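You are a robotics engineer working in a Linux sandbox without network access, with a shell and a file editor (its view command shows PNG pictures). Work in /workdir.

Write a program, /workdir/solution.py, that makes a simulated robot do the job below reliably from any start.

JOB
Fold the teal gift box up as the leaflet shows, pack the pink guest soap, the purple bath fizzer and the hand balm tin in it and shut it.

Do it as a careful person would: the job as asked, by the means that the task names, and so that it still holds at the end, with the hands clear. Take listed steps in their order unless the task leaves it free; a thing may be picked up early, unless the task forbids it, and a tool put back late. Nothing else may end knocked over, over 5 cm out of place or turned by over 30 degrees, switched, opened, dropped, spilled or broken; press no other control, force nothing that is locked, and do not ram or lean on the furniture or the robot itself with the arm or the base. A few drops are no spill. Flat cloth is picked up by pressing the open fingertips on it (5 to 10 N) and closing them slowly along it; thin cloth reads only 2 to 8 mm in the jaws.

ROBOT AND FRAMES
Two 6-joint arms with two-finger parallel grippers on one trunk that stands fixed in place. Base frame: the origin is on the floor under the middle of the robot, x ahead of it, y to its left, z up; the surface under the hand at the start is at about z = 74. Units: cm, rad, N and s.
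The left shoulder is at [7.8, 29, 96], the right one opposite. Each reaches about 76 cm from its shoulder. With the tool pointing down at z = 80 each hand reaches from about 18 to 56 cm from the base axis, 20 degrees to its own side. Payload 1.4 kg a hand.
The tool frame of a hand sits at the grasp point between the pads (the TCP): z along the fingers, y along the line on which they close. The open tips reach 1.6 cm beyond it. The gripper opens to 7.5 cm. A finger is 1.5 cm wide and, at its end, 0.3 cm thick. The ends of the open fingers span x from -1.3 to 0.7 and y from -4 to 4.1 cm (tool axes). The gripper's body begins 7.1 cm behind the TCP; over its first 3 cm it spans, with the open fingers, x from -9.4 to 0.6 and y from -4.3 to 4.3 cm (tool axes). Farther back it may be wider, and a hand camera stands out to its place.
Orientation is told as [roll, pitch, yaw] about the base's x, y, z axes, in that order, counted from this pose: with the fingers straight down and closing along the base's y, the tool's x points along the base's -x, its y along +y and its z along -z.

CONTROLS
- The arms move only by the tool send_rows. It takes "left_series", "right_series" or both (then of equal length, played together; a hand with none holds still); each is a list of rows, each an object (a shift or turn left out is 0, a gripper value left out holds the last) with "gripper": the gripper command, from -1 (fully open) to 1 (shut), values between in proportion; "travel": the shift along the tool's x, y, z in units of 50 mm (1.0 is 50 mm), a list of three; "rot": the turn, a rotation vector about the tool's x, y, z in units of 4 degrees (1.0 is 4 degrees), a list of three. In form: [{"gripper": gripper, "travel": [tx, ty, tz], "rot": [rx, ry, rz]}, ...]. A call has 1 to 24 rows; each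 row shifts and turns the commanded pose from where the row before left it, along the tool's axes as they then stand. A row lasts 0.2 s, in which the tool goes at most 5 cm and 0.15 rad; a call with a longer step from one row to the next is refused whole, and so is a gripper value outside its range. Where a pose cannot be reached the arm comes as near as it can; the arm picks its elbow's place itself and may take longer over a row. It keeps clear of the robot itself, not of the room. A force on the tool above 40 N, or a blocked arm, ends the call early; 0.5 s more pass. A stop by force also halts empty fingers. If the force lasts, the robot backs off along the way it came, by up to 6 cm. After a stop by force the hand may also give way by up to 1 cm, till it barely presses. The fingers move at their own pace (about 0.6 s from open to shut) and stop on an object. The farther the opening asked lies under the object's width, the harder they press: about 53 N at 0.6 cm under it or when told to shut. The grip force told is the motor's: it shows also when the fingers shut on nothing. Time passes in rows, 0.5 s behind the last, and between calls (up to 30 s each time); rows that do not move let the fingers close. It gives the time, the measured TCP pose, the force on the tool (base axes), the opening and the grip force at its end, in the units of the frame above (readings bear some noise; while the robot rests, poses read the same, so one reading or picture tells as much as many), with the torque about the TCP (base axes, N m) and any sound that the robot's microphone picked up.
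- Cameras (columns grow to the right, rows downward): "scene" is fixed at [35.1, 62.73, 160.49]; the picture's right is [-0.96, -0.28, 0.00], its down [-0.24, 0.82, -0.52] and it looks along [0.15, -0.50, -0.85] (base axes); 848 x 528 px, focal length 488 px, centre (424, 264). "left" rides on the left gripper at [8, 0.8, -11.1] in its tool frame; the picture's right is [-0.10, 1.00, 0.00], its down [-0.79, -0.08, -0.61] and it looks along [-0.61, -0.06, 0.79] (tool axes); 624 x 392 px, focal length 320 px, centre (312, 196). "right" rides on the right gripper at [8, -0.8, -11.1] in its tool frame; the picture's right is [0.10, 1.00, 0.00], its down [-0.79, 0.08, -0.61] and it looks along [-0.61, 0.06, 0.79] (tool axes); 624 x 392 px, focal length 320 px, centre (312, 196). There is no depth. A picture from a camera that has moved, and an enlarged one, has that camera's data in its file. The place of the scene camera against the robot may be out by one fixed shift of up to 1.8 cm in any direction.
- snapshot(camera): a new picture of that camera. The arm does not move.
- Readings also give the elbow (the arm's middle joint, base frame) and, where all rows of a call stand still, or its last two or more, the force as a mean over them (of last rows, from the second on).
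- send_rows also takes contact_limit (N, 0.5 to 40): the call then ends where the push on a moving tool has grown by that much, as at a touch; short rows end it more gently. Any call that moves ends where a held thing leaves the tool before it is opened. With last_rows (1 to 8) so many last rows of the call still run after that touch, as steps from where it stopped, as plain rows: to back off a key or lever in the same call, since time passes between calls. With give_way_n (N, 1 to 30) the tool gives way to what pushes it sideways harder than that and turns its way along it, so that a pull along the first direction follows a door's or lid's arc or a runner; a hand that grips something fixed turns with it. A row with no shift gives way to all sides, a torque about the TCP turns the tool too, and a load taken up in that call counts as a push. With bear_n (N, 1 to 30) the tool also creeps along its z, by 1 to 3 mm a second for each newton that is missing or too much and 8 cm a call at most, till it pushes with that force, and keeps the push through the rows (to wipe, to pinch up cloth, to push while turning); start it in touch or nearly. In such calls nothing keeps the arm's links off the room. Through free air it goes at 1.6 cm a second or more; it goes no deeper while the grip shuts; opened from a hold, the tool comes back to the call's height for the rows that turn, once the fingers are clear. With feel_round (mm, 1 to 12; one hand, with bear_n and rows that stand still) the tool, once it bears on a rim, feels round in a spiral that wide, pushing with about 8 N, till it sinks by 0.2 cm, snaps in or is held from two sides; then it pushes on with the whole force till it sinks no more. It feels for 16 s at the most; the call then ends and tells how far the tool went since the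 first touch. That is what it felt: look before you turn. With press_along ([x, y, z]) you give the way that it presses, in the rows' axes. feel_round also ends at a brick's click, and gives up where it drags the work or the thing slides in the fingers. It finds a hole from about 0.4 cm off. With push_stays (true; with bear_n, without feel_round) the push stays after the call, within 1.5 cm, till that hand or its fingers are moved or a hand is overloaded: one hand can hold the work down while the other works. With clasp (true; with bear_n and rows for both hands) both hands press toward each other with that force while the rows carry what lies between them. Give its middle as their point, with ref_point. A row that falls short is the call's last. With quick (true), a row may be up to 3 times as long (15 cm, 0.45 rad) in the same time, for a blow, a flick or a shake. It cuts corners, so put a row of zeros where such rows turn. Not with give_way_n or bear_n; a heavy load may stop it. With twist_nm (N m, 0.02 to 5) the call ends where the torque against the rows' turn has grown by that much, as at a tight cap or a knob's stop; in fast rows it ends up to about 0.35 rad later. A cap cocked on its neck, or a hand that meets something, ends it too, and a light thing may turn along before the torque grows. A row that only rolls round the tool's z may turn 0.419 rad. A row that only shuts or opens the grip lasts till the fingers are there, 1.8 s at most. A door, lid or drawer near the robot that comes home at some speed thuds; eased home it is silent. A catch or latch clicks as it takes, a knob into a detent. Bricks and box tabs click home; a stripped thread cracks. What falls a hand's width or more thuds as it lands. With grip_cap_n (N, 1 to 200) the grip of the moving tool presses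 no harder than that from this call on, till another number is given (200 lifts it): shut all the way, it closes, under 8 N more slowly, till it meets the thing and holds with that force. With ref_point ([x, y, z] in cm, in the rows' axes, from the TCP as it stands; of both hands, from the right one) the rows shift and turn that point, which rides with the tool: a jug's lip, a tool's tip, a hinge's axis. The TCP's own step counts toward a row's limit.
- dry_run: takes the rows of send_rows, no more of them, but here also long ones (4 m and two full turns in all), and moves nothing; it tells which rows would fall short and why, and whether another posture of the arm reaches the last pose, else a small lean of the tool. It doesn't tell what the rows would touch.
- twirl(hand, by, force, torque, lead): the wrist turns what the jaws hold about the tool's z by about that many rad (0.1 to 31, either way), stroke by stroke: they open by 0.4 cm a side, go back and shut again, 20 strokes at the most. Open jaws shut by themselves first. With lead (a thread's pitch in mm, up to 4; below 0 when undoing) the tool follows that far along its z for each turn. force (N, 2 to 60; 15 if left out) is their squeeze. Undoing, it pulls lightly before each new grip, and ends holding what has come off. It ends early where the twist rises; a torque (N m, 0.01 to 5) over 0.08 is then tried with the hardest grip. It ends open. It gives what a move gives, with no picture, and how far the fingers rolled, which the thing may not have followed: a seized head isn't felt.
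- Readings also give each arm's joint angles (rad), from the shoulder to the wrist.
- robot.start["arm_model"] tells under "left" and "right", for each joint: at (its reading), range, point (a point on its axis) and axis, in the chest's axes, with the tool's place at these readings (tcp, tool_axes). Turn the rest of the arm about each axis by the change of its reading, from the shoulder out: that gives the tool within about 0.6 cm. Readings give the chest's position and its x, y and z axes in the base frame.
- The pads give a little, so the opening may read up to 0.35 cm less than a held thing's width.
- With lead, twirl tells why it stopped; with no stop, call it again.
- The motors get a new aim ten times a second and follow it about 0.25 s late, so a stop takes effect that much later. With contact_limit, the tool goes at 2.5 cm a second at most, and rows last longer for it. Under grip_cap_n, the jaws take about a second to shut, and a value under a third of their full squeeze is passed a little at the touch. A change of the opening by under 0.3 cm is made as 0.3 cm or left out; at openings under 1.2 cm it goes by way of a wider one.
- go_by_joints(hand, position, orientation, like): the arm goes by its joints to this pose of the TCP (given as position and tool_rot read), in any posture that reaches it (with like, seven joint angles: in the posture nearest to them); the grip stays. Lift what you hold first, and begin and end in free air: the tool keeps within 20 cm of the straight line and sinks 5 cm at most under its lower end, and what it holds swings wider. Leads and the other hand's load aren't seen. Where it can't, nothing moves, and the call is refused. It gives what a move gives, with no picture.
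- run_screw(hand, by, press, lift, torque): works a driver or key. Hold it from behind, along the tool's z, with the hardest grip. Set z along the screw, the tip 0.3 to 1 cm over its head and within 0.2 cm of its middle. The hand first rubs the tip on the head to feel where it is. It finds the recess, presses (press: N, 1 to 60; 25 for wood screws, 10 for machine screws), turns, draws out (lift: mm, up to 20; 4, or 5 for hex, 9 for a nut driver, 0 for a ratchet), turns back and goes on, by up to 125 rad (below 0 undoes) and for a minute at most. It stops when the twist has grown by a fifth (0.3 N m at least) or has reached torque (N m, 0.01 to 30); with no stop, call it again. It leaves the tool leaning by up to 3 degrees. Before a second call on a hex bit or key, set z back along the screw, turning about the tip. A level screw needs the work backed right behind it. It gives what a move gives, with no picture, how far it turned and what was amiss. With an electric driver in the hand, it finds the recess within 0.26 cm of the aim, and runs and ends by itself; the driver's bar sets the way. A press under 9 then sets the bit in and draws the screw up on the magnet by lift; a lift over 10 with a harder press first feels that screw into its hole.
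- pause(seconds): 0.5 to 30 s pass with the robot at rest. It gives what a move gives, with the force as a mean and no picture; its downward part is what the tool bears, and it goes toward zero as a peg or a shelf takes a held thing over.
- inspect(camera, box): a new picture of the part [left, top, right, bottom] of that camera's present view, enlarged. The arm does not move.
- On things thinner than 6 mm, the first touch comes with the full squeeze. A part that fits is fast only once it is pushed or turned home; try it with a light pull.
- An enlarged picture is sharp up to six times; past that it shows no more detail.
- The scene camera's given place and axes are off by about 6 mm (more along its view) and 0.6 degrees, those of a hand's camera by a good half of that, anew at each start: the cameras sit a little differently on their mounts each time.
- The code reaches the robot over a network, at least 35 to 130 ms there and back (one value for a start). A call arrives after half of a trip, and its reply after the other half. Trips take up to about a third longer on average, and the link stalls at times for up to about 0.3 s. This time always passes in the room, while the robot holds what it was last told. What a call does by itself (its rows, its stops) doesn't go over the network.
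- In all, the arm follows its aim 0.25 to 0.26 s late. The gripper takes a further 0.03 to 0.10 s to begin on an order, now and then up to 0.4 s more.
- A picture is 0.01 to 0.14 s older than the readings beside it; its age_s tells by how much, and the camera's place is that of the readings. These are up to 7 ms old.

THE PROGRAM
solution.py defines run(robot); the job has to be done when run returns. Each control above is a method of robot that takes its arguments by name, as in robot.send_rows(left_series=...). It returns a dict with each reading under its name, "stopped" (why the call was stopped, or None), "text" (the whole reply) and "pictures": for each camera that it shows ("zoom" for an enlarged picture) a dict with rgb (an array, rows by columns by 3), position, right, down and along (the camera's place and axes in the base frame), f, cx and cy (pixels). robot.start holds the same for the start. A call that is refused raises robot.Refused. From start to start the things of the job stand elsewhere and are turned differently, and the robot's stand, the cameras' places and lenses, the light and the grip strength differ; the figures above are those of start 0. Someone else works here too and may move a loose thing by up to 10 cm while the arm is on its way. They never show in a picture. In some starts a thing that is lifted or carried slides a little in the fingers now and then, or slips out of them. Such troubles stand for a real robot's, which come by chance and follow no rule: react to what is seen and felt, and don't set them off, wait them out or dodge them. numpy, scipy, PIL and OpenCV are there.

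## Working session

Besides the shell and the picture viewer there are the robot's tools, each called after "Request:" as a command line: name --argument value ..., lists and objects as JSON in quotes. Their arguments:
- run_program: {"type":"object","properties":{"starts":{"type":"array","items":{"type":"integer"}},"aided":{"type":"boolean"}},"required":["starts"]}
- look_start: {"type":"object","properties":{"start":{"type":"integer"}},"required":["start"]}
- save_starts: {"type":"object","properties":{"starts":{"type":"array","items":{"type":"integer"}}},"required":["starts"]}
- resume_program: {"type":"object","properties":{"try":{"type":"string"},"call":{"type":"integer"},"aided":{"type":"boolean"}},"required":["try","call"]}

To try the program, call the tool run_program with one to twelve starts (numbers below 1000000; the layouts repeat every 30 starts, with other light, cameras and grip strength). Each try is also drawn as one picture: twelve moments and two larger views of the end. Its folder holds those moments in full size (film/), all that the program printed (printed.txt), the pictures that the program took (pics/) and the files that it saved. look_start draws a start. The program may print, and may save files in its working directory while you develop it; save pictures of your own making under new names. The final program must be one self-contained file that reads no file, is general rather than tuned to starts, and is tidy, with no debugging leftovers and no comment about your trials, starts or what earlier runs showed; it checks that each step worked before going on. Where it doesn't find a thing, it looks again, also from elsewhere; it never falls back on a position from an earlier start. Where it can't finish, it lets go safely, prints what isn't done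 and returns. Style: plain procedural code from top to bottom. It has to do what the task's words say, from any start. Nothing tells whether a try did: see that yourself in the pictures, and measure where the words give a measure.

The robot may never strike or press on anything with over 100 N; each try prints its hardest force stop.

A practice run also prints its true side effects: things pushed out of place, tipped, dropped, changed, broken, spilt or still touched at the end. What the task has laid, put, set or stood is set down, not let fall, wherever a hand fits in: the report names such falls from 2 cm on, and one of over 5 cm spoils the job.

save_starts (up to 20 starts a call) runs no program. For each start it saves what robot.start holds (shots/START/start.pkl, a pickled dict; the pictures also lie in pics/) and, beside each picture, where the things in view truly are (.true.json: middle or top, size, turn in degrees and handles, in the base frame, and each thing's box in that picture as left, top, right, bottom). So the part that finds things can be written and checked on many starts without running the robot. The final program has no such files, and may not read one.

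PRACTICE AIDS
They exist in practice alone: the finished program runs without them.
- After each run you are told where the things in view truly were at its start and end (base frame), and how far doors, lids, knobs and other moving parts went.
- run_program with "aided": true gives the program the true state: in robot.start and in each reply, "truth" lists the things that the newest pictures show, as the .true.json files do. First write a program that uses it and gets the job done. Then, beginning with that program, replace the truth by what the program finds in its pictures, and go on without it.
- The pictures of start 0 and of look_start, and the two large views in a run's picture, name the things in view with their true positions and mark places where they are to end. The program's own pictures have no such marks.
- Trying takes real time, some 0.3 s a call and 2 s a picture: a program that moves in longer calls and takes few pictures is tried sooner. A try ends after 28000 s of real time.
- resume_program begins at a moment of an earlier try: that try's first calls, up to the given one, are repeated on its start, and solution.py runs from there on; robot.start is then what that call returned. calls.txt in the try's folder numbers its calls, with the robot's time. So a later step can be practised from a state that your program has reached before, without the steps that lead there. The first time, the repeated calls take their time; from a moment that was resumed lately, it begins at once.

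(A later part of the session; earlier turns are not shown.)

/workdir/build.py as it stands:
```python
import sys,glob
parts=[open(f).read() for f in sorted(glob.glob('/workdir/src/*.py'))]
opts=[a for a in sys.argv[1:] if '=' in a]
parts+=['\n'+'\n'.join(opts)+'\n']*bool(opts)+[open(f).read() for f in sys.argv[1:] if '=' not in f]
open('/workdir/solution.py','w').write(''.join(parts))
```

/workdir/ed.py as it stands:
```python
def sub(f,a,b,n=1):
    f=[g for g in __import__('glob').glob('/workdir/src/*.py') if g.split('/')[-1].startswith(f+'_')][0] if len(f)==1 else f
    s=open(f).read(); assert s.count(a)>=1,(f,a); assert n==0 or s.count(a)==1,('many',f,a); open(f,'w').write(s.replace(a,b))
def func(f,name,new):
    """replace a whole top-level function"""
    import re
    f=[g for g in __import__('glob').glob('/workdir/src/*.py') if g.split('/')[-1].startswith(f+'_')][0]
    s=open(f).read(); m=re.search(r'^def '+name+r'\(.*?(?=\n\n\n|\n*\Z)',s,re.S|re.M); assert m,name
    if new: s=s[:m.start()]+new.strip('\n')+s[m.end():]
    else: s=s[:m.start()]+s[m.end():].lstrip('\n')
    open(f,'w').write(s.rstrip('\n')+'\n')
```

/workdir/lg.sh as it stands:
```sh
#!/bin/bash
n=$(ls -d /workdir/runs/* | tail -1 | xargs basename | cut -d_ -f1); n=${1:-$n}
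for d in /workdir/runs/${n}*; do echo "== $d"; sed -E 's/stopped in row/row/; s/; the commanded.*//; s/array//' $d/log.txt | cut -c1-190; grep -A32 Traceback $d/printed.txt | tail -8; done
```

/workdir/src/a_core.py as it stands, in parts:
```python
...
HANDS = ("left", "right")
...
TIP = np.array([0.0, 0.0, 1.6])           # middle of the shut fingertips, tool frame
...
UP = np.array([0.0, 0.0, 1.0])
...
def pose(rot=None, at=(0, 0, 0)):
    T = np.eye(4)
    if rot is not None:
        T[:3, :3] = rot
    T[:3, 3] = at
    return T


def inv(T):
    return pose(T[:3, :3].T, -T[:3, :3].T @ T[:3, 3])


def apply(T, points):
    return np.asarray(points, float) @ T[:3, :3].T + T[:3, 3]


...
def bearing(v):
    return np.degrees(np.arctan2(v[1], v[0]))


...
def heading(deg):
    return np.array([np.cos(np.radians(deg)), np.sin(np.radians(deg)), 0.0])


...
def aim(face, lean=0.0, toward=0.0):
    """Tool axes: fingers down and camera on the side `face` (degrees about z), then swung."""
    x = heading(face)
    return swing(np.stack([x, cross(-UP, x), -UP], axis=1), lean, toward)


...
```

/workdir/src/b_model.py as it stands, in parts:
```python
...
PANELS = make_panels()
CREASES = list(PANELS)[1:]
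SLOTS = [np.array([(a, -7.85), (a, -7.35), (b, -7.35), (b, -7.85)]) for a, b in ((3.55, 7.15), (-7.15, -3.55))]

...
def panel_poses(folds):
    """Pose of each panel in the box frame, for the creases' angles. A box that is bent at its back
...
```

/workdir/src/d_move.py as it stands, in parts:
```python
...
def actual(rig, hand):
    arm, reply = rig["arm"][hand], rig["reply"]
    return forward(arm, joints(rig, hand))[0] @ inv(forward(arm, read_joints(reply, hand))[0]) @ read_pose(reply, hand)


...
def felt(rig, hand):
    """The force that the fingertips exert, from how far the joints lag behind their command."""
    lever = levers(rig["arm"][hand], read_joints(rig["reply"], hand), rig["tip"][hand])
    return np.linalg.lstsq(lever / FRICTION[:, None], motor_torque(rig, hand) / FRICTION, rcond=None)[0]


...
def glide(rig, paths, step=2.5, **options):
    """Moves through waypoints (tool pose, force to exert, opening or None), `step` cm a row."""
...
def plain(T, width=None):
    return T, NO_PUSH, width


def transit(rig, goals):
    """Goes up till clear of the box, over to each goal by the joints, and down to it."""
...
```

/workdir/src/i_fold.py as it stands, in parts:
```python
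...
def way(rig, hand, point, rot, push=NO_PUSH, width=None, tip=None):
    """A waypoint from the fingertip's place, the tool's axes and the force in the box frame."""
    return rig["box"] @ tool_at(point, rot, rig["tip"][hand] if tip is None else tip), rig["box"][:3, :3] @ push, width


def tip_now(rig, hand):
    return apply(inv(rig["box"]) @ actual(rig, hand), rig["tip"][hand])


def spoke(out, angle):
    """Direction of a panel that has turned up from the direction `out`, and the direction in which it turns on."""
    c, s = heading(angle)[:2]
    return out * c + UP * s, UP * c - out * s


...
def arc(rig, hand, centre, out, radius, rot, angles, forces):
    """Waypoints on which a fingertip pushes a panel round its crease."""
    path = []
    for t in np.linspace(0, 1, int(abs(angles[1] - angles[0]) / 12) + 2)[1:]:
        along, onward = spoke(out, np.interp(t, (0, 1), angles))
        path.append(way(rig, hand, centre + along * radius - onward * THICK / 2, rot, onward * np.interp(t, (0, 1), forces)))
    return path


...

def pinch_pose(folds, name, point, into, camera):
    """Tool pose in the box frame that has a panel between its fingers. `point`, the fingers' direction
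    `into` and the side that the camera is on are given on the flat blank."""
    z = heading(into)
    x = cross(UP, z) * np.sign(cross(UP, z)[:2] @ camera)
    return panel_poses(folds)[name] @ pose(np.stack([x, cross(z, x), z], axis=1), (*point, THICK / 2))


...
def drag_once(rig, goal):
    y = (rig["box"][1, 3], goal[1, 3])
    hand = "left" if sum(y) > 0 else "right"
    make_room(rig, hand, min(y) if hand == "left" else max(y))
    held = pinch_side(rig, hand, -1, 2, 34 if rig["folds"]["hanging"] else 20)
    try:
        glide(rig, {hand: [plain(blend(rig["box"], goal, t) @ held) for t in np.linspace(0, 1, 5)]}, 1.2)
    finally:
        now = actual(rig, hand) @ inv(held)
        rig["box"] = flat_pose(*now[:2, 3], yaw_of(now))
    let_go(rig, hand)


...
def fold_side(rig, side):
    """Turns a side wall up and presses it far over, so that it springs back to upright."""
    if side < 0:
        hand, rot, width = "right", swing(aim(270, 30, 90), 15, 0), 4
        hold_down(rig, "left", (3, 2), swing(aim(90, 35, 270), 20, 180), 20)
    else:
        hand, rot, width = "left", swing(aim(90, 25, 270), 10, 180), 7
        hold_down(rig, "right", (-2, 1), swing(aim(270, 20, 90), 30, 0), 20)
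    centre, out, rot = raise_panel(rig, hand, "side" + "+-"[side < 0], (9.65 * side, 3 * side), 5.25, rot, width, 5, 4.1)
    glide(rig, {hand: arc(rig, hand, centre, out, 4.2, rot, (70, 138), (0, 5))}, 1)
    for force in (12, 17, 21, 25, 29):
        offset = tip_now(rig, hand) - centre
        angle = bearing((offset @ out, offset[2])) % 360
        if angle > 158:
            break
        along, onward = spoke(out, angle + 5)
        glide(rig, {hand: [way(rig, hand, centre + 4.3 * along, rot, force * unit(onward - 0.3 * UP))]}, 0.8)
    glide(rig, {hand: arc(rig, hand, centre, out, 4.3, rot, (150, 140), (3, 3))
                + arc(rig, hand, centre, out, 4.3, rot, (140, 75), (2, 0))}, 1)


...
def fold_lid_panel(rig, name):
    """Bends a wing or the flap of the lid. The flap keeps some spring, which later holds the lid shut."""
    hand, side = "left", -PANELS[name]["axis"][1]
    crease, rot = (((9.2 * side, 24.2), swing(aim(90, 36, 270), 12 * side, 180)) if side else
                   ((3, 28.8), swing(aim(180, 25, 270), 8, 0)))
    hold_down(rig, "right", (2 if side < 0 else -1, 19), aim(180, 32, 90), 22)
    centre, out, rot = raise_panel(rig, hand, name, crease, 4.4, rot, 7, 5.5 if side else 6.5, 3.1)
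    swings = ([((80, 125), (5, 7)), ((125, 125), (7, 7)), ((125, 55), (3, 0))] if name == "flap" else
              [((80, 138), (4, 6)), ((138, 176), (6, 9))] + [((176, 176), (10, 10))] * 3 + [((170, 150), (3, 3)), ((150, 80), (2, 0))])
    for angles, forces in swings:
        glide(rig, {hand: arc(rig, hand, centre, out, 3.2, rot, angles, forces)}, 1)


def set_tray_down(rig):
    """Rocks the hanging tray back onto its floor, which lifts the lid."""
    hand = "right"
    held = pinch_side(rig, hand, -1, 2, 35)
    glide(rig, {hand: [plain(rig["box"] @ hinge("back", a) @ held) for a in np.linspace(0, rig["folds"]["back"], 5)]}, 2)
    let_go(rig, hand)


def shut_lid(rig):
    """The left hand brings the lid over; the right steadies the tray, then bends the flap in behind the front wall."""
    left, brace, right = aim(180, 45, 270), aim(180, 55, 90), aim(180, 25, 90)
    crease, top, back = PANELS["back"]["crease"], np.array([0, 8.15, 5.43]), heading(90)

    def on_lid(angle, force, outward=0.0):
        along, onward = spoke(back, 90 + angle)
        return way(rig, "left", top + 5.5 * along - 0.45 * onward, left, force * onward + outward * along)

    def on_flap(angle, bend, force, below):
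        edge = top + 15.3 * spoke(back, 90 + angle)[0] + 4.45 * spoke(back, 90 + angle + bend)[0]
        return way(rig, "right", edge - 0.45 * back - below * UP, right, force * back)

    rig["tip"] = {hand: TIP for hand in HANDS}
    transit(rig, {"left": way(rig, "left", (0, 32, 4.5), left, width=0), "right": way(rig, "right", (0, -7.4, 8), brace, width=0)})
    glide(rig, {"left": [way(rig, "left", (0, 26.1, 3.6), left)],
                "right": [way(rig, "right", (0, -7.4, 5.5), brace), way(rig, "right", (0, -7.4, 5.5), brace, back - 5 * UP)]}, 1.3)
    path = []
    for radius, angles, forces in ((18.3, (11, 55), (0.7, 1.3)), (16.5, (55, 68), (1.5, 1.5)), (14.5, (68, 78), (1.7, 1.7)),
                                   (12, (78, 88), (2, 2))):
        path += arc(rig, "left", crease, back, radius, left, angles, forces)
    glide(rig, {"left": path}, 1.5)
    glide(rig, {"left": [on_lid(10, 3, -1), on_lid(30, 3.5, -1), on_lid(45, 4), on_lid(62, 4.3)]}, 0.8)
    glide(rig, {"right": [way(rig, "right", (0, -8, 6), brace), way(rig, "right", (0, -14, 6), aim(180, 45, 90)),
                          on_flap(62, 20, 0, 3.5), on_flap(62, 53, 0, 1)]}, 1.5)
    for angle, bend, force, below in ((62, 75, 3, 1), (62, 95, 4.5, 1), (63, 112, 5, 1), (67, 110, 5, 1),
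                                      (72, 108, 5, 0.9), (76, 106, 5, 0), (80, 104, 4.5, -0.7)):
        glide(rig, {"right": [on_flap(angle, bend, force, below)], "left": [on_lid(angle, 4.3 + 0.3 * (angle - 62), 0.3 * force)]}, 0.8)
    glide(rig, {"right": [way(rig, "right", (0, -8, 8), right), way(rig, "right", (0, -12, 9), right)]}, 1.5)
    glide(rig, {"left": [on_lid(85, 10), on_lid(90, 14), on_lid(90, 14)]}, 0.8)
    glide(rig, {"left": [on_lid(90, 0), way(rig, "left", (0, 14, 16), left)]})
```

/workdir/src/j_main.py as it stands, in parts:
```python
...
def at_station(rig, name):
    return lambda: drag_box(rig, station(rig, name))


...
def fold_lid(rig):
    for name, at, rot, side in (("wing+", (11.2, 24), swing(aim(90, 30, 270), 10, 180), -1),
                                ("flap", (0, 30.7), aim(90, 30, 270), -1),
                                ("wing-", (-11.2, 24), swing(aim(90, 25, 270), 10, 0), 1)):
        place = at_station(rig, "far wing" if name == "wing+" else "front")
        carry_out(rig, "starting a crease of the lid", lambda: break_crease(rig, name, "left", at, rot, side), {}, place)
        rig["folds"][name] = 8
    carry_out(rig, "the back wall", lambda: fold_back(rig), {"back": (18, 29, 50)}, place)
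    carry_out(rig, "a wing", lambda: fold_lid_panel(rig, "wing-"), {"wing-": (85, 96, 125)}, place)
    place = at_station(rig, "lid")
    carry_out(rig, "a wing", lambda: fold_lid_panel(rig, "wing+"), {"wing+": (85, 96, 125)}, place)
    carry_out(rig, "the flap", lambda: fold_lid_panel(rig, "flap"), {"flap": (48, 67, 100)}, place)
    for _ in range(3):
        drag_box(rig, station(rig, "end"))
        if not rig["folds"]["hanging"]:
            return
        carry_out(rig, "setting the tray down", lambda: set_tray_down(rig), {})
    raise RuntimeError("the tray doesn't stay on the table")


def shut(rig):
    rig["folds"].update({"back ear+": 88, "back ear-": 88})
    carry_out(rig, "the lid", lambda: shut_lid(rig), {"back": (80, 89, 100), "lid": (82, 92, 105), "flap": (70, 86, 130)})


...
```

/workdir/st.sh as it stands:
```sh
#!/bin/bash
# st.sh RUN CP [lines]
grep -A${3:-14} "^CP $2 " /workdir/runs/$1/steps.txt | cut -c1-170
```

```bash
cd /workdir && python3 - <<'E'
from ed import *
sub('i','''def pinch_pose(folds''','''def tip_angle(rig, hand, centre, out):
    """How far the fingertip has come round a crease."""
    offset = tip_now(rig, hand) - centre
    return 90 - bearing((offset[2], offset @ out))


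def push_over(rig, hand, centre, out, radius, rot, goal):
    """Pushes a raised panel on round its crease in short steps, each from where the fingertip has got to."""
    for _ in range(16):
        angle = tip_angle(rig, hand, centre, out)
        if angle > goal - 5:
            return
        force = np.clip(felt(rig, hand) @ rig["box"][:3, :3] @ spoke(out, angle)[1], 2, 9)
        along, onward = spoke(out, min(angle + 20, goal + 3))
        glide(rig, {hand: [way(rig, hand, centre + radius * along, rot, force * onward)]}, 1.5)
    raise RuntimeError("the panel doesn't go over")


def pinch_pose(folds''')
sub('i','''    glide(rig, {hand: arc(rig, hand, centre, out, 4.2, rot, (70, 138), (0, 5))}, 1)
''','''    push_over(rig, hand, centre, out, 4.2, rot, 130)
''')
sub('i','''        offset = tip_now(rig, hand) - centre
        angle = bearing((offset @ out, offset[2])) % 360
        if angle > 158''','''        angle = tip_angle(rig, hand, centre, out)
        if angle > 158''')
s=open('src/i_fold.py').read()
a=s.index('    swings = ('); b=s.index('\n\n\ndef set_tray_down')
s=s[:a]+'''    push_over(rig, hand, centre, out, 3.2, rot, 155 if side else 125)
    if side:
        glide(rig, {hand: [way(rig, hand, centre - 3 * out + 0.4 * UP, rot, -force * UP) for force in [4] + [10] * 12 + [3]]}, 1)
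    glide(rig, {hand: arc(rig, hand, centre, out, 3.2, rot, (165 if side else 125, 55), (2, 0))}, 1)'''+s[b:]
open('src/i_fold.py','w').write(s)
sub('i','34 if rig["folds"]["hanging"] else 20','34 if rig["folds"]["back"] > 8 else 20')
s=open('src/i_fold.py').read()
a=s.index('    rig["tip"] = {hand: TIP for hand in HANDS}'); b=s.index('    path = []\n    for radius, angles, forces')
s=s[:a]+'''    upper = TIP + (0, 2.3 * np.sign(brace[2, 1]), 0)
    rig["tip"] = {"left": TIP, "right": upper * (1, -1, 1)}
    stop = np.array([0, -10.9, 0])
    transit(rig, {"left": way(rig, "left", (0, 32, 4.5), left, width=0), "right": way(rig, "right", stop + (0, -2, 2), brace, width=4)})
    glide(rig, {"left": [way(rig, "left", (0, 26.1, 3.6), left)],
                "right": [way(rig, "right", stop + 0.6 * UP, brace), way(rig, "right", stop, brace), way(rig, "right", stop, brace, -12 * UP)]}, 1.3)
'''+s[b:]
a=s.index('    glide(rig, {"left": [on_lid(10, 3, -1)'); b=s.index('    for angle, bend, force, below in')
s=s[:a]+'''    glide(rig, {"left": [on_lid(10, 3, -1.5), on_lid(30, 3.5, -1), on_lid(45, 4), on_lid(62, 4.3)],
                "right": [way(rig, "right", stop, brace, back - 12 * UP)]}, 0.8)
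    front = apply(inv(rig["box"]) @ actual(rig, "right"), upper)[1]
    rig["box"] = rig["box"] @ pose(None, np.clip(front + 8.3, -2, 2) * back)
    glide(rig, {"right": [way(rig, "right", stop, brace), way(rig, "right", stop + (0, -2, 2), brace)]}, 1.5)
    rig["tip"]["right"] = TIP
    glide(rig, {"right": [way(rig, "right", (0, -14, 6), aim(180, 45, 90), width=0), on_flap(62, 20, 0, 3.5), on_flap(62, 53, 0, 1)]}, 1.5)
'''+s[b:]
s=s.replace('''the right steadies the tray, then bends the flap in behind the front wall."""''','''the right first stops the tray, with one finger on the table and
    one at the front wall, and then bends the flap in behind that wall."""''')
open('src/i_fold.py','w').write(s)
sub('j','"flap": (70, 86, 130)})','"flap": (70, 86, 130)},\n              at_station(rig, "end"))')
sub('j','(85, 96, 125)','(88, 96, 130)',0)
E
python3 build.py "RESUME=('065_start30','5.5')" harness.py
```

```text
(no output)
```

Request:
resume_program --try "065_start30" --call 308 --aided true

```text
start 30: the program ran to its end; ended at 827 s after 91 calls; force stops 0; side effects: none; picture: runs/066_start30/film.png
truly, at the start (base frame, cm): teal gift box middle [43.5, 18.0, 74.1], turned -11.0 degrees; pink guest soap middle [41.5, -5.8, 75.2], turned 159.0 degrees; teal gift box inside top [43.5, 18.2, 74.3], turned -11.0 degrees; purple bath fizzer middle [43.3, -21.9, 75.1], turned -155.0 degrees; hand balm tin middle [57.3, -14.0, 75.0], turned -154.0 degrees; teal gift box left front ear middle [29.3, 9.9, 74.1], turned to -0.0 degrees (shut 90.0, open 0.0); teal gift box left side middle [31.4, 20.4, 74.1], turned to 0.0 degrees (shut 90.0, open 0.0); teal gift box front wall middle [41.4, 7.4, 74.1], turned to -0.0 degrees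 (shut 90.0, open 0.0); teal gift box wall top middle [40.8, 4.5, 74.1], turned to -0.0 degrees (shut 90.0, open 0.0); teal gift box inner wall middle [40.2, 1.6, 74.1], turned to -0.0 degrees (shut 90.0, open 0.0); teal gift box left back ear middle [33.6, 31.0, 74.1], turned to 0.0 degrees (shut 90.0, open 0.0); teal gift box back wall middle [45.6, 28.6, 74.1], turned to -0.0 degrees (shut 90.0, open 0.0); teal gift box right front ear middle [53.5, 5.0, 74.1], turned to -0.0 degrees (shut 90.0, open 0.0); teal gift box right side middle [55.6, 15.6, 74.1], turned to 0.0 degrees (shut 90.0, open 0.0); teal gift box left lid wing middle [36.7, 41.3, 74.1], turned to 0.0 degrees (shut 90.0, open 0.0); teal gift box right back ear middle [57.7, 26.1, 74.1], turned to 0.0 degrees (shut 90.0, open 0.0)
truly, at the end (base frame, cm): teal gift box middle [39.1, -5.9, 74.1], turned -8.0 degrees; pink guest soap middle [46.9, -33.0, 75.2], turned -179.0 degrees; teal gift box inside top [39.1, -5.8, 74.3], turned -8.0 degrees; purple bath fizzer middle [36.7, -33.2, 75.1], turned -161.0 degrees; hand balm tin middle [56.2, -31.0, 75.0], turned -163.0 degrees; teal gift box left lid wing middle [32.3, 14.7, 81.2], turned to 84.8 degrees (shut 90.0, open 0.0); teal gift box left side middle [29.4, -4.7, 76.8], turned to 88.7 degrees (shut 90.0, open 0.0); teal gift box lid flap middle [42.9, 22.9, 83.3], turned to 7.6 degrees (shut 90.0, open 0.0); teal gift box wall top middle [38.0, -13.7, 79.5], turned to 80.7 degrees (shut 90.0, open 0.0); teal gift box inner wall middle [38.1, -13.3, 77.0], turned to 98.5 degrees (shut 90.0, open 0.0); teal gift box left back ear middle [33.4, 3.1, 76.9], turned to 82.3 degrees (shut 90.0, open 0.0); teal gift box front wall middle [38.0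, -14.0, 76.8], turned to 89.5 degrees (shut 90.0, open 0.0); teal gift box lid middle [41.7, 14.0, 79.2], turned to -1.0 degrees (shut 90.0, open 0.0); teal gift box back wall middle [40.5, 4.6, 75.2], turned to 23.7 degrees (shut 90.0, open 0.0); teal gift box right side middle [48.7, -7.2, 76.8], turned to 88.7 degrees (shut 90.0, open 0.0); teal gift box right back ear middle [46.9, 1.4, 76.9], turned to 81.1 degrees (shut 90.0, open 0.0)
truly, parts that move: teal gift box left front ear turns from 90 (shut) to 0 (open) degrees: -0 at the start, -0 to -0 on the way, -0 at the end; teal gift box left side turns from 90 (shut) to 0 (open) degrees: 0 at the start, 0 to 89.8 on the way, 88.7 at the end; teal gift box front wall turns from 90 (shut) to 0 (open) degrees: -0 at the start, -0 to 90.5 on the way, 89.5 at the end; teal gift box wall top turns from 90 (shut) to 0 (open) degrees: -0 at the start, -0 to 81 on the way, 80.7 at the end; teal gift box inner wall turns from 90 (shut) to 0 (open) degrees: -0 at the start, -0 to 108.9 on the way, 98.5 at the end; teal gift box left back ear turns from 90 (shut) to 0 (open) degrees: 0 at the start, 0 to 88 on the way, 82.3 at the end; teal gift box back wall turns from 90 (shut) to 0 (open) degrees: -0 at the start, -0 to 70.1 on the way, 23.7 at the end; teal gift box right front ear turns from 90 (shut) to 0 (open) degrees: -0 at the start, -0 to -0 on the way, -0 at the end
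Trouble with a wing: wing- at 85 degrees.
Trouble with a wing: the panel doesn't go over.
Trouble with a wing: the panel doesn't go over.
Trouble with a wing: wing- at 86 degrees.
Stopped, since a wing didn't work. Not done: the lid's creases, packing, shutting the box.
```

```bash
cd /workdir && ./lg.sh; ./st.sh 066_start30 5.5 50 | grep -E "push_over|fold_lid_p" | cut -c1-100;  ./st.sh 066_start30 7.1 17
```

```text
== /workdir/runs/066_start30
CP 5.5 call 308 t671 a wing
 look329 [38.8 -6.7] -7 ag0.97 err[-0. -0.2] 0.6 wing-=85/83
!! Trouble with a wing: wing- at 85 degrees.
 look357 [38.7 -6.7] -7 ag0.97 err[-0.1 -0.2] 0.3 wing-=100/98
!! Trouble with a wing: the panel doesn't go over.
 look385 [38.6 -6.4] -10 ag0.97 err[-0.1 -0.2] 0.8 wing-=100/98
!! Trouble with a wing: the panel doesn't go over.
 look399 [38.5 -6.2] -8 ag0.97 err[-0.1 -0.2] 0.8 wing-=86/85
!! Trouble with a wing: wing- at 86 degrees.
!! Stopped, since a wing didn't work. Not done: the lid's creases, packing, shutting the box.
END wall 194 cpu 4
 692 push_over:8 L[-11.2 24.4 3.1] F[5.9 -0.5 1.5] box[0. 0.1] -1 t29 wing-=64
 693 push_over:8 L[-9.6 24.4 3.5] F[4.9 0.3 2.4] box[0. 0.1] -1 t29 wing-=85
 694 push_over:8 L[-8.4 24.4 3.5] F[4. 0.4 0.8] box[0. 0.1] -1 t29 wing-=105
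 695 push_over:8 L[-7.5 24.5 3.2] F[3. -0.3 -1.8] box[0. 0.1] -1 t29 wing-=120
 695 push_over:8 L[-7.5 24.4 2.1] F[2.5 0.2 -0.9] box[0. 0.1] -1 t29 wing-=130
 696 push_over:8 L[-7.4 24.5 2.] F[2.5 -1. -3.5] box[0. 0.1] -1 t29 wing-=134
 697 push_over:8 L[-7.3 24.5 1.6] F[2.6 -0.3 -3.8] box[0. 0.1] -1 t29 wing-=141
 698 push_over:8 L[-7.1 24.5 1.3] F[2.2 -0.3 -4.3] box[0. 0.1] -1 t29 wing-=150
 702 fold_lid_panel:9 L[-6.7 24.4 0.6] F[-0. 0.2 -1.4] box[0. 0.1] -1 t29 wing-=172
 705 fold_lid_panel:10 L[-11.3 24.4 2.6] F[-0.3 0.7 3.] box[0. 0.1] -1 t29 wing-=86
 729 push_over:8 L[-7.1 24.2 2.3] F[0.6 0.3 1.6] box[0. 0.3] -1 t26 wing-=132
 730 push_over:8 L[-7.8 24.2 1.3] F[1.7 -0.3 -1.1] box[0. 0.3] -1 t26 wing-=139
 731 push_over:8 L[-7.8 24.2 1.3] F[2. -0.9 -2.6] box[0. 0.3] -1 t26 
 732 push_over:8 L[-7.7 24.3 1.2] F[2.5 -0.9 -4.1] box[0. 0.3] -1 t26 wing-=141
 733 push_over:8 L[-7.7 24.3 1.2] F[3. -0.8 -5.1] box[0. 0.3] -1 t26 
 734 push_over:8 L[-7.7 24.3 1.2] F[3.4 -0.8 -6.1] box[0. 0.3] -1 t26 wing-=144
 734 push_over:8 L[-7.7 24.3 1.2] F[3.6 -0.6 -7.] box[0. 0.3] -1 t26 
 735 push_over:8 L[-7.7 24.3 1.2] F[3.9 -0.7 -7.8] box[0. 0.3] -1 t26 
 736 push_over:8 L[-7.6 24.3 1.2] F[4.1 -0.6 -8.1] box[0. 0.3] -1 t26 
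 737 push_over:8 L[-7.6 24.3 1.1] F[4. -0.4 -8.1] box[0. 0.3] -1 t26 wing-=146
 738 push_over:8 L[-7.6 24.3 1.2] F[4. -0.4 -8.1] box[0. 0.3] -1 t26 
 738 push_over:8 L[-7.6 24.3 1.2] F[4. -0.4 -8.1] box[0. 0.3] -1 t26 
 739 push_over:8 L[-7.6 24.3 1.2] F[4. -0.4 -8.1] box[0. 0.3] -1 t26 
 740 push_over:8 L[-7.6 24.3 1.2] F[4. -0.4 -8.1] box[0. 0.3] -1 t26 
 741 push_over:8 L[-7.6 24.3 1.2] F[4. -0.4 -8.1] box[0. 0.3] -1 t26 
 742 push_over:8 L[-7.6 24.3 1.2] F[4. -0.4 -8.1] box[0. 0.3] -1 t26 
 771 push_over:8 L[-7.4 24.1 2.1] F[0.7 0.9 2.3] box[0. 0.2] -0 t24 wing-=130
 772 push_over:8 L[-7.9 24.1 1.2] F[1.1 0.7 1.3] box[0. 0.2] -0 t24 wing-=136
 773 push_over:8 L[-7.9 24. 1.3] F[2.2 -0.2 -2.6] box[0. 0.2] -0 t24 
 774 push_over:8 L[-7.9 23.9 1.3] F[2.8 -0.3 -3.9] box[0. 0.2] -0 t24 
 774 push_over:8 L[-7.9 24.1 1.2] F[3.3 -0.4 -5.5] box[0. 0.2] -0 t24 
 775 push_over:8 L[-7.8 24.1 1.2] F[3.8 -0.6 -7.1] box[0. 0.2] -0 t24 
 776 push_over:8 L[-7.8 24.1 1.2] F[4.3 -0.6 -8.6] box[0. 0.2] -0 t24 
```

```bash
cd /workdir && python3 - <<'E'
from ed import *
func('i','push_over','''
def push_over(rig, hand, centre, out, radius, rot, goal):
    """Pushes a raised panel on round its crease in short steps, each from where the fingertip has got to."""
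    for _ in range(14):
        angle, force = tip_angle(rig, hand, centre, out), felt(rig, hand) @ rig["box"][:3, :3]
        if angle > goal - 5 or np.linalg.norm(force) > 12:
            return
        point = centre + radius * spoke(out, min(angle + 18, goal + 3))[0]
        glide(rig, {hand: [way(rig, hand, point, rot, force)]}, 1.5)
''')
sub('i','[4] + [10] * 12 + [3]','[4] + [10] * 16 + [3]')
sub('i','(165 if side else 125, 55)','(165, 82) if side else (125, 55)')
sub('i','out, 3.2, rot, 155','out, 3.1, rot, 155')
E
python3 build.py "RESUME=('065_start30','5.5')" harness.py
```

```text
(no output)
```

Request:
resume_program --try "065_start30" --call 308 --aided true

```text
start 30: the program ran to its end; ended at 1024 s after 179 calls; force stops 0; side effects: none; picture: runs/067_start30/film.png
truly, at the start (base frame, cm): teal gift box middle [43.5, 18.0, 74.1], turned -11.0 degrees; pink guest soap middle [41.5, -5.8, 75.2], turned 159.0 degrees; teal gift box inside top [43.5, 18.2, 74.3], turned -11.0 degrees; purple bath fizzer middle [43.3, -21.9, 75.1], turned -155.0 degrees; hand balm tin middle [57.3, -14.0, 75.0], turned -154.0 degrees; teal gift box left front ear middle [29.3, 9.9, 74.1], turned to -0.0 degrees (shut 90.0, open 0.0); teal gift box left side middle [31.4, 20.4, 74.1], turned to 0.0 degrees (shut 90.0, open 0.0); teal gift box front wall middle [41.4, 7.4, 74.1], turned to -0.0 degrees (shut 90.0, open 0.0); teal gift box wall top middle [40.8, 4.5, 74.1], turned to -0.0 degrees (shut 90.0, open 0.0); teal gift box inner wall middle [40.2, 1.6, 74.1], turned to -0.0 degrees (shut 90.0, open 0.0); teal gift box left back ear middle [33.6, 31.0, 74.1], turned to 0.0 degrees (shut 90.0, open 0.0); teal gift box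 back wall middle [45.6, 28.6, 74.1], turned to -0.0 degrees (shut 90.0, open 0.0); teal gift box right front ear middle [53.5, 5.0, 74.1], turned to -0.0 degrees (shut 90.0, open 0.0); teal gift box right side middle [55.6, 15.6, 74.1], turned to 0.0 degrees (shut 90.0, open 0.0); teal gift box left lid wing middle [36.7, 41.3, 74.1], turned to 0.0 degrees (shut 90.0, open 0.0); teal gift box right back ear middle [57.7, 26.1, 74.1], turned to 0.0 degrees (shut 90.0, open 0.0)
truly, at the end (base frame, cm): teal gift box left lid wing middle [30.9, -6.9, 77.5], turned to 88.1 degrees (shut 90.0, open 0.0); teal gift box left side middle [30.6, -7.3, 76.8], turned to 89.7 degrees (shut 90.0, open 0.0); teal gift box lid middle [40.2, -6.2, 79.5], turned to 91.9 degrees (shut 90.0, open 0.0); teal gift box left back ear middle [33.2, 0.7, 76.8], turned to 89.5 degrees (shut 90.0, open 0.0); teal gift box wall top middle [40.5, -14.7, 79.5], turned to 80.7 degrees (shut 90.0, open 0.0); teal gift box lid flap middle [40.5, -13.9, 77.4], turned to 87.8 degrees (shut 90.0, open 0.0); teal gift box inner wall middle [40.5, -14.4, 77.0], turned to 98.4 degrees (shut 90.0, open 0.0); teal gift box front wall middle [40.5, -15.1, 76.8], turned to 89.5 degrees (shut 90.0, open 0.0); teal gift box back wall middle [39.9, 1.4, 76.8], turned to 87.6 degrees (shut 90.0, open 0.0); teal gift box right side middle [49.8, -6.5, 76.8], turned to 91.4 degrees (shut 90.0, open 0.0)
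truly, parts that move: teal gift box left front ear turns from 90 (shut) to 0 (open) degrees: -0 at the start, -0 to 89.6 on the way, 89.6 at the end; teal gift box left side turns from 90 (shut) to 0 (open) degrees: 0 at the start, 0 to 89.7 on the way, 89.7 at the end; teal gift box front wall turns from 90 (shut) to 0 (open) degrees: -0 at the start, -0 to 90.5 on the way, 89.5 at the end; teal gift box wall top turns from 90 (shut) to 0 (open) degrees: -0 at the start, -0 to 80.7 on the way, 80.7 at the end; teal gift box inner wall turns from 90 (shut) to 0 (open) degrees: -0 at the start, -0 to 98.5 on the way, 98.4 at the end; teal gift box left back ear turns from 90 (shut) to 0 (open) degrees: 0 at the start, 0 to 98.3 on the way, 89.5 at the end; teal gift box back wall turns from 90 (shut) to 0 (open) degrees: -0 at the start, -0 to 90.5 on the way, 87.6 at the end; teal gift box right front ear turns from 90 (shut) to 0 (open) degrees: -0 at the start, -0 to -0 on the way, -0 at the end
Trouble with a wing: wing- at 59 degrees.
Trouble with the lid: back at 48 degrees, lid at 48 degrees, flap at 48 degrees.
Trouble with the lid: flap at 61 degrees.
The box is folded, packed and shut.
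```

```bash
cd /workdir && ./lg.sh; ./st.sh 067_start30 5.5 60 | grep -E "push_over|fold_lid_p" | sed 's/box.*t2.//' | cut -c1-100;  ./st.sh 067_start30 7.1 17
```

```text
== /workdir/runs/067_start30
CP 5.5 call 308 t671 a wing
 look327 [38.8 -6.7] -8 ag0.97 err[-0.1 -0.2] 0.6 wing-=59/56
!! Trouble with a wing: wing- at 59 degrees.
 look342 [38.8 -6.8] -8 ag0.97 err[-0.1 -0.3] 0.6 wing-=98/97
CP 5.6 call 342 t743 a wing
 look351 [39.7 -7.7] 6 ag0.97 err[-0. -0.2] -0.1
 look367 [39.8 -7.6] 7 ag0.97 err[-0. -0.2] 0.7 wing+=105/99
CP 5.7 call 367 t797 the flap
 look380 [39.8 -7.6] 7 ag0.96 err[-0.1 -0.1] 0.5 flap=66/62
CP 6.0 call 380 t824 pack
 thing384 soap (([45.9, -33.8]), 0, 8972) err [-0. -0.5 0.3]
 thing394 fizzer (([35.9, -33.8]), 0, 4686) err [0.2 -0.6 -0.]
 thing406 tin (([55.6, -32.]), 0, 4519) err [0.4 -0.5 -0.]
 look419 [39.7 -7.6] 7 ag0.93 err[-0.2 -0.] 0.7
CP 7.0 call 419 t898 shut
CP 7.1 call 419 t898 the lid
 look438 [40. -9.9] 7 ag0.93 err[0.1 0.] 0.7 back=48/50 lid=48/44 flap=48/57
!! Trouble with the lid: back at 48 degrees, lid at 48 degrees, flap at 48 degrees.
 look449 [39.8 -6.6] 2 ag0.93 err[0.1 -0.1] 0.6 wing-=98/85
 look468 [39.8 -7.2] 1 ag0.93 err[0. -0.1] 0.7 back=88/88 lid=92/95 flap=61/85
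!! Trouble with the lid: flap at 61 degrees.
 look487 [39.7 -7.2] 1 ag0.93 err[-0. -0.2] 0.8 back=87/88 lid=92/92 flap=86/88
!! The box is folded, packed and shut.
END wall 379 cpu 8
 692 push_over:7 L[-10.3 24.5 3.2] F[5.4 -0.6 0.9]  wing-=74
 693 push_over:7 L[-9.3 24.6 3.4] F[4.8 -0.2 2.3]  wing-=90
 694 push_over:7 L[-8.5 24.5 3.4] F[4.3 -0.1 2.9]  wing-=104
 694 push_over:7 L[-7.8 24.5 3.3] F[5. -1. 1.2]  wing-=116
 695 push_over:7 L[-3.7 24.2 4.3] F[2.1 -0.8 -0.2]  wing-=76
 696 push_over:7 L[-4.9 24.4 2.] F[-0. -0.2 0.9]  wing-=64
 701 fold_lid_panel:9 L[-7.1 24.9 0.3] F[0.5 -0.6 -1.2]  
 703 fold_lid_panel:10 L[-10.2 24.7 3.1] F[-0.2 0.5 2.8]  wing-=61
 727 push_over:7 L[-7.1 24.1 3.2] F[1.8 -0.8 -0.9]  wing-=124
 728 push_over:7 L[-7.1 23.9 2.4] F[2.3 -0.9 -1.7]  wing-=132
 728 push_over:7 L[-6.8 23.9 2.1] F[2.6 -1.3 -3.]  wing-=140
 729 push_over:7 L[-6.4 23.8 1.7] F[2.1 -0.8 -2.4]  wing-=151
 734 fold_lid_panel:9 L[-6.7 24.1 0.6] F[-0.1 -0. -2.5]  wing-=171
 736 fold_lid_panel:10 L[-10.2 24.3 3.2] F[0.3 -0.3 0.4]  wing-=98
 781 push_over:7 L[9.2 24.7 3.7] F[-4.8 -0.3 0.2]  wing+=96
 782 push_over:7 L[6.7 24.7 2.9] F[-3.7 0.1 0.4]  wing+=135
 783 push_over:7 L[5.5 24.7 1.8] F[-2.8 0. -0.6]  wing+=158
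 788 fold_lid_panel:9 L[5.4 24.9 0.9] F[0.5 -0.6 -4.5]  wing+=172
 790 fold_lid_panel:10 L[9.3 24.8 3.2] F[-0. 0.1 0.9]  wing+=100
 817 push_over:7 L[2.2 28.3 3.3] F[0.5 -5.2 -0.8]  flap=103
 818 push_over:7 L[2.2 27.1 2.9] F[0.4 -4.4 0.4]  flap=124
 820 fold_lid_panel:10 L[2.3 31.2 2.8] F[0.2 -0.9 -0.1]  flap=62
CP 7.1 call 419 t898 the lid
 905 shut_lid:18 L[-0.6 26.4 3.3] F[0.3 -0.5 0.6] R[0. -11.4 -0.2] F[0.5 1.5 -12.7] box[0.2 0.] -1 t0 
 910 shut_lid:24 L[-0.5 8.5 12.3] F[-0. -0.6 0.3] box[0.2 0.] -1 t0 be-=89 back=86 be+=89 lid=5
 913 shut_lid:25 L[-0.6 5.4 6.7] F[0.1 -5.4 -3.2] R[0. -11.5 -0.2] F[0.4 2.4 -12.4] box[0.1 -0.1] 0 t0 back=90 lid=67
 914 shut_lid:29 R[-0.4 -12.7 1.5] F[-0.3 -1.3 1.6] box[0.2 -0.1] -1 t0 lid=63
 917 shut_lid:31 R[-0.1 -10.3 9.3] F[-0.2 0.4 0.7] box[0.2 -0.2] -1 t0 
 918 shut_lid:34 R[0.1 -8.3 8.8] F[-0.3 2.2 -1.1] L[-0.7 4.3 7.4] F[0.4 -3.4 -2.1] box[0.1 -1.5] -1 t0 lid=50 flap=81
 919 shut_lid:34 R[0.1 -6.5 8.2] F[-0.3 2.7 -1.2] L[-0.7 4.2 7.6] F[0.5 -4.2 -2.2] box[0. -1.6] -1 t0 lid=47 flap=108
 920 shut_lid:34 R[0.1 -5. 7.8] F[-0.4 2.9 -1.2] L[-0.7 4.2 7.5] F[0.5 -4.8 -2.8] box[0. -1.6] -1 t0 flap=126
 921 shut_lid:34 R[0.1 -5.1 6.7] F[-0.5 2. -0.4] L[-0.6 4.1 7.4] F[0.1 -4.5 -4.2] box[0. -1.6] -1 t0 lid=52 flap=132
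 922 shut_lid:34 R[0.1 -5.7 5.6] F[-0.4 3.2 -1.8] L[-0.6 3.9 7.2] F[0.1 -5.7 -6.8] box[0. -1.6] -1 t0 lid=57 flap=128
 923 shut_lid:34 R[0.1 -5.9 5.3] F[-0.4 3.3 -1.8] L[-0.6 3.9 7.2] F[0.2 -6.1 -8.7] box[0. -1.6] -1 t0 
 923 shut_lid:34 R[0.1 -6.3 4.8] F[-0.5 3.2 -1.4] L[-0.6 3.8 7.1] F[0.3 -6.7 -10.9] box[0. -1.6] -1 t0 lid=61 flap=124
 925 shut_lid:35 R[-0.3 -12.4 8.3] F[0.1 0. 2.1] box[0. -1.8] -1 t0 lid=78 flap=64
 927 shut_lid:36 L[-0.5 3.2 6.2] F[-0. -1.9 -14.7] box[0. -1.8] -1 t0 wing-=95 lid=84 flap=49
 930 shut_lid:37 L[-0.5 14. 15.3] F[0.4 1.9 2.5] box[-0. -1.9] -1 t0 be-=86 back=50 lid=44 flap=57
 look438 [40. -9.9] 7 ag0.93 err[0.1 0.] 0.7 back=48/50 lid=48/44 flap=48/57
!! Trouble with the lid: back at 48 degrees, lid at 48 degrees, flap at 48 degrees.
```

View /workdir/runs/067_start30/film.png

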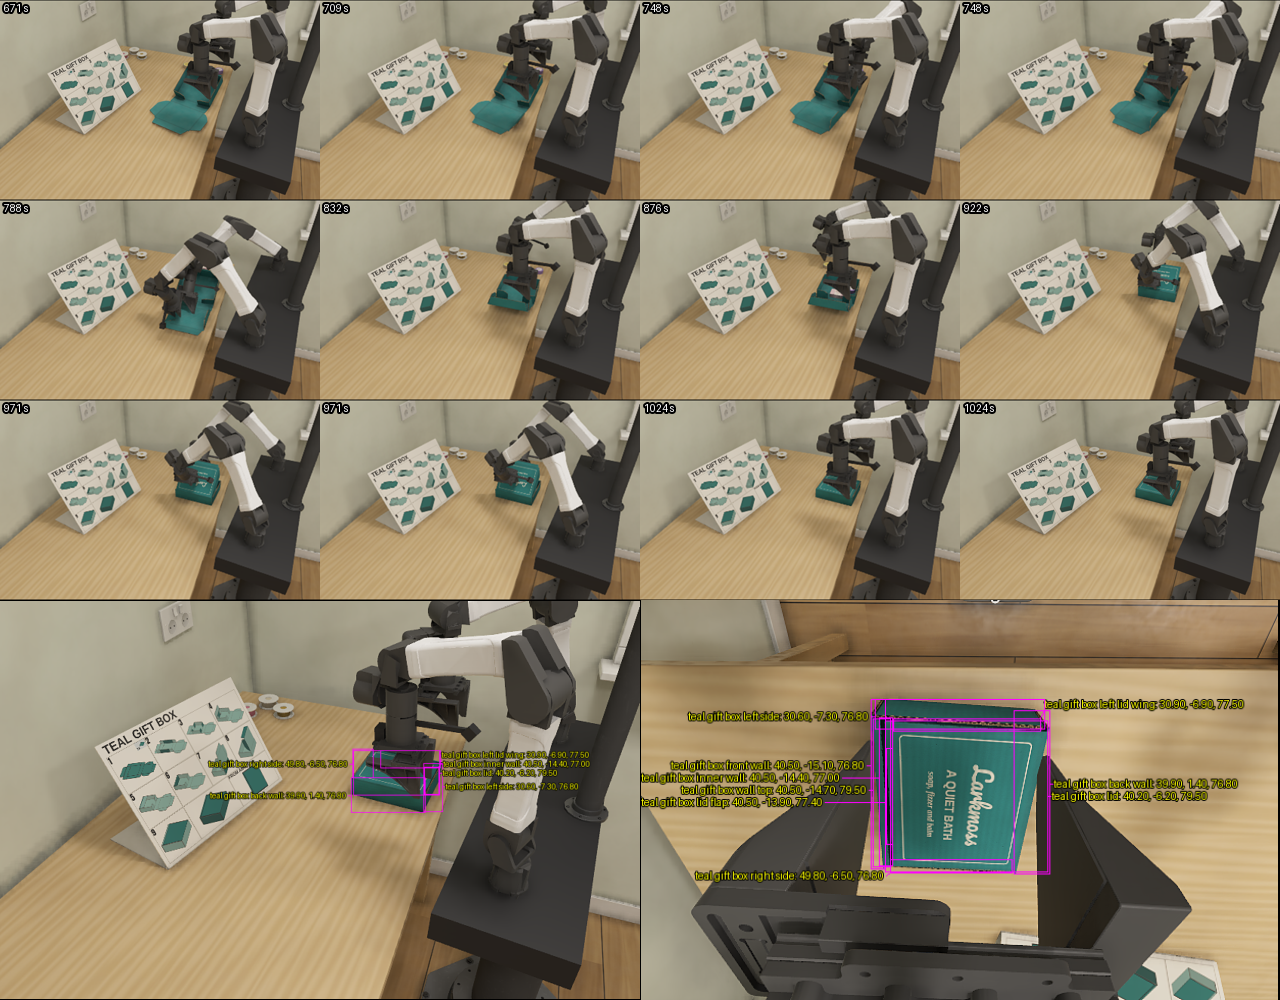

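```bash
cd /workdir && ./st.sh 067_start30 7.1 37 | tail -15 | sed 's/ t0//'
```

```text
 962 shut_lid:18 L[-0.6 26.8 3.1] F[0.4 -1.9 -0.5] R[-0.1 -11.4 -0.2] F[0.6 1.6 -12.3] box[-0.1 0.1] -1 
 967 shut_lid:24 L[-0.6 8.3 12.3] F[0.6 -0.4 0.6] box[-0.1 0.1] -1 back=60 lid=49
 969 shut_lid:25 L[-0.3 6.4 10.4] F[1.8 -17.7 -14.8] R[-0.1 -11.6 -0.3] F[0.4 2.9 -12.4] box[0.1 -0.3] -1 be-=98 back=67 be+=98 lid=57
 971 shut_lid:29 R[-0.2 -13. 1.6] F[0.3 0.2 0.1] box[0. -0.3] -2 be-=89 back=80 be+=140 lid=54
 973 shut_lid:31 R[-0. -10.2 9.3] F[-0.2 0.2 -0.1] box[0. -0.3] -2 be+=129 wing+=106
 974 shut_lid:34 R[0. -8.4 8.7] F[-0.1 2.2 -1.2] L[-0.4 3.2 8.8] F[0.3 -1.8 -3.4] box[0. -0.3] -2 back=84 wing-=87 be+=89 lid=64 flap=63 wing+=100
 976 shut_lid:34 R[0.1 -7. 7.5] F[-0.6 3.1 -0.1] L[-0.4 3.2 8.9] F[0.5 -2.9 -3.8] box[0. -0.3] -2 lid=63 flap=88
 976 shut_lid:34 R[0.1 -5.6 7.] F[-0.8 3. 0.9] L[-0.4 3.2 9.] F[0.5 -3.8 -4.8] box[0. -0.3] -2 back=85 lid=60 flap=109
 978 shut_lid:34 R[0.1 -5.5 6.2] F[-0.5 2.6 1.1] L[-0.4 3. 8.7] F[0.3 -3.6 -5.9] box[0. -0.3] -2 side+=91 lid=63 flap=113
 979 shut_lid:34 R[0.1 -5.7 5.] F[-0.6 2.1 2.] L[-0.4 2.8 8.3] F[0.3 -3.6 -7.4] box[0. -0.3] -2 lid=68
 979 shut_lid:34 R[-0.1 -5.8 4.7] F[-0.4 1.9 2.] L[-0.3 2.6 7.9] F[0.1 -3. -8.6] box[0. -0.3] -2 lid=73 flap=118
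 980 shut_lid:34 R[-0.1 -6.3 4.3] F[-0.2 2.4 1.6] L[-0.4 2.4 7.5] F[0.1 -2.1 -9.4] box[0. -0.3] -2 lid=77 flap=115
 982 shut_lid:35 R[-0.1 -12.2 8.4] F[-0.2 -0.6 1.9] box[-0. 0.1] -2 back=88 lid=94 flap=86
 983 shut_lid:36 L[-0.2 3. 5.7] F[-0.4 0.3 -12.3] box[-0. 0.1] -2 
 986 shut_lid:37 L[-0.4 14.2 15.2] F[0.5 0.8 2.] box[-0. 0.1] -2 
```

```bash
cd /workdir && python3 - <<'E'
from ed import *
func('i','push_over','''
def push_over(rig, hand, centre, out, radius, rot, goal):
    """Pushes a raised panel on round its crease in short steps, each from where the fingertip has got to."""
    for _ in range(14):
        angle = tip_angle(rig, hand, centre, out)
        force = felt(rig, hand) @ rig["box"][:3, :3] @ spoke(out, angle)[1]
        if angle > goal - 5 or force > 9:
            return
        along, onward = spoke(out, min(angle + 65 / radius, goal + 3))
        glide(rig, {hand: [way(rig, hand, centre + radius * along, rot, max(force, 2.5) * onward)]}, 1.5)
''')
sub('i','out, 3.1, rot, 155','out, 3.3, rot, 152')
func('i','shut_lid','''
def raise_lid(rig):
    """The left hand brings the lid over, while the right stops the tray: one finger on the table, one at the front wall."""
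    left, brace, back = aim(180, 45, 270), aim(180, 55, 90), heading(90)
    upper, stop = TIP + (0, 2.3 * np.sign(brace[2, 1]), 0), np.array([0, -10.6, 0])
    rig["tip"] = {"left": TIP, "right": upper * (1, -1, 1)}
    begin, bend = rig["folds"]["back"], rig["folds"]["lid"]

    def behind(angle, gap, moment):
        T = panel_poses({"back": angle, "lid": bend})["lid"]
        point = apply(T, (0, np.interp(angle + bend, (55, 88, 100), (26.4, 20.2, 15.5)), -gap))
        return way(rig, "left", point, left, T[:3, 2] * moment / max(4.5, (point - PANELS["back"]["crease"]) @ T[:3, 1]), 0)

    start = behind(begin, min(4, begin / 7), 0)
    transit(rig, {"left": plain(pose(None, 6 * rig["box"][:3, 1] + UP) @ start[0], 0),
                  "right": way(rig, "right", stop + (0, -2, 2), brace, width=4)})
    glide(rig, {"left": [start], "right": [way(rig, "right", stop + 0.6 * UP, brace), way(rig, "right", stop, brace),
                                           way(rig, "right", stop, brace, back - 12 * UP)]}, 1.3)
    glide(rig, {"left": [behind(angle, 0, 24) for angle in np.linspace(begin, 88, 12)]}, 1.5)
    push_over(rig, "left", LID_CREASE, back, 6.2, left, 151)
    front, before = apply(inv(rig["box"]) @ actual(rig, "right"), upper)[1], tip_now(rig, "left")[1]
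    glide(rig, {"right": [way(rig, "right", stop, brace)] + [way(rig, "right", stop + (0, -2, 2), brace)] * 4}, 1.5)
    rig["box"] = rig["box"] @ pose(None, np.clip(front + 8.3 + tip_now(rig, "left")[1] - before, -2.5, 1) * back)


def shut_lid(rig):
    """The right hand bends the flap in behind the front wall, and the left presses the lid home."""
    left, right, back = aim(180, 45, 270), aim(180, 25, 90), heading(90)
    raise_lid(rig)
    radius = np.clip(np.linalg.norm((tip_now(rig, "left") - LID_CREASE)[1:]), 5, 6.5)

    def on_lid(angle, force, outward=0.0):
        along, onward = spoke(back, 90 + angle)
        return way(rig, "left", LID_CREASE + radius * along - 0.45 * onward, left, force * onward + outward * along)

    def on_flap(angle, bend, force, below):
        edge = LID_CREASE + 15.3 * spoke(back, 90 + angle)[0] + 4.45 * spoke(back, 90 + angle + bend)[0]
        return way(rig, "right", edge - 0.45 * back - below * UP, right, force * back)

    rig["tip"]["right"] = TIP
    glide(rig, {"right": [way(rig, "right", (0, -14, 6), aim(180, 45, 90), width=0), on_flap(62, 20, 0, 3.5), on_flap(62, 53, 0, 1)]}, 1.5)
    for angle, bend, force, below in ((62, 75, 3, 1), (62, 95, 4.5, 1), (63, 112, 5, 1), (67, 110, 5, 1),
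                                      (72, 108, 5, 0.9), (76, 106, 5, 0), (80, 104, 4.5, -0.7), (82, 102, 4, -1)):
        glide(rig, {"right": [on_flap(angle, bend, force, below)], "left": [on_lid(angle, 4.3 + 0.3 * (angle - 62), 0.3 * force)]}, 0.8)
    glide(rig, {"right": [way(rig, "right", (0, -8, 8), right), way(rig, "right", (0, -12, 9), right)]}, 1.5)
    glide(rig, {"left": [on_lid(85, 10), on_lid(90, 14), on_lid(90, 14)]}, 0.8)
    glide(rig, {"left": [on_lid(90, 0), way(rig, "left", (0, 14, 16), left)]})
''')
sub('b','SLOTS = [','LID_CREASE = np.array([0, 8.15, 5.43])    # with the back wall upright\nSLOTS = [')
sub('j','"lid": (82, 92, 105), "flap": (70, 86, 130)','"lid": (85, 92, 105), "flap": (0, 86, 180)')
E
python3 build.py harness.py
```

```text
(no output)
```

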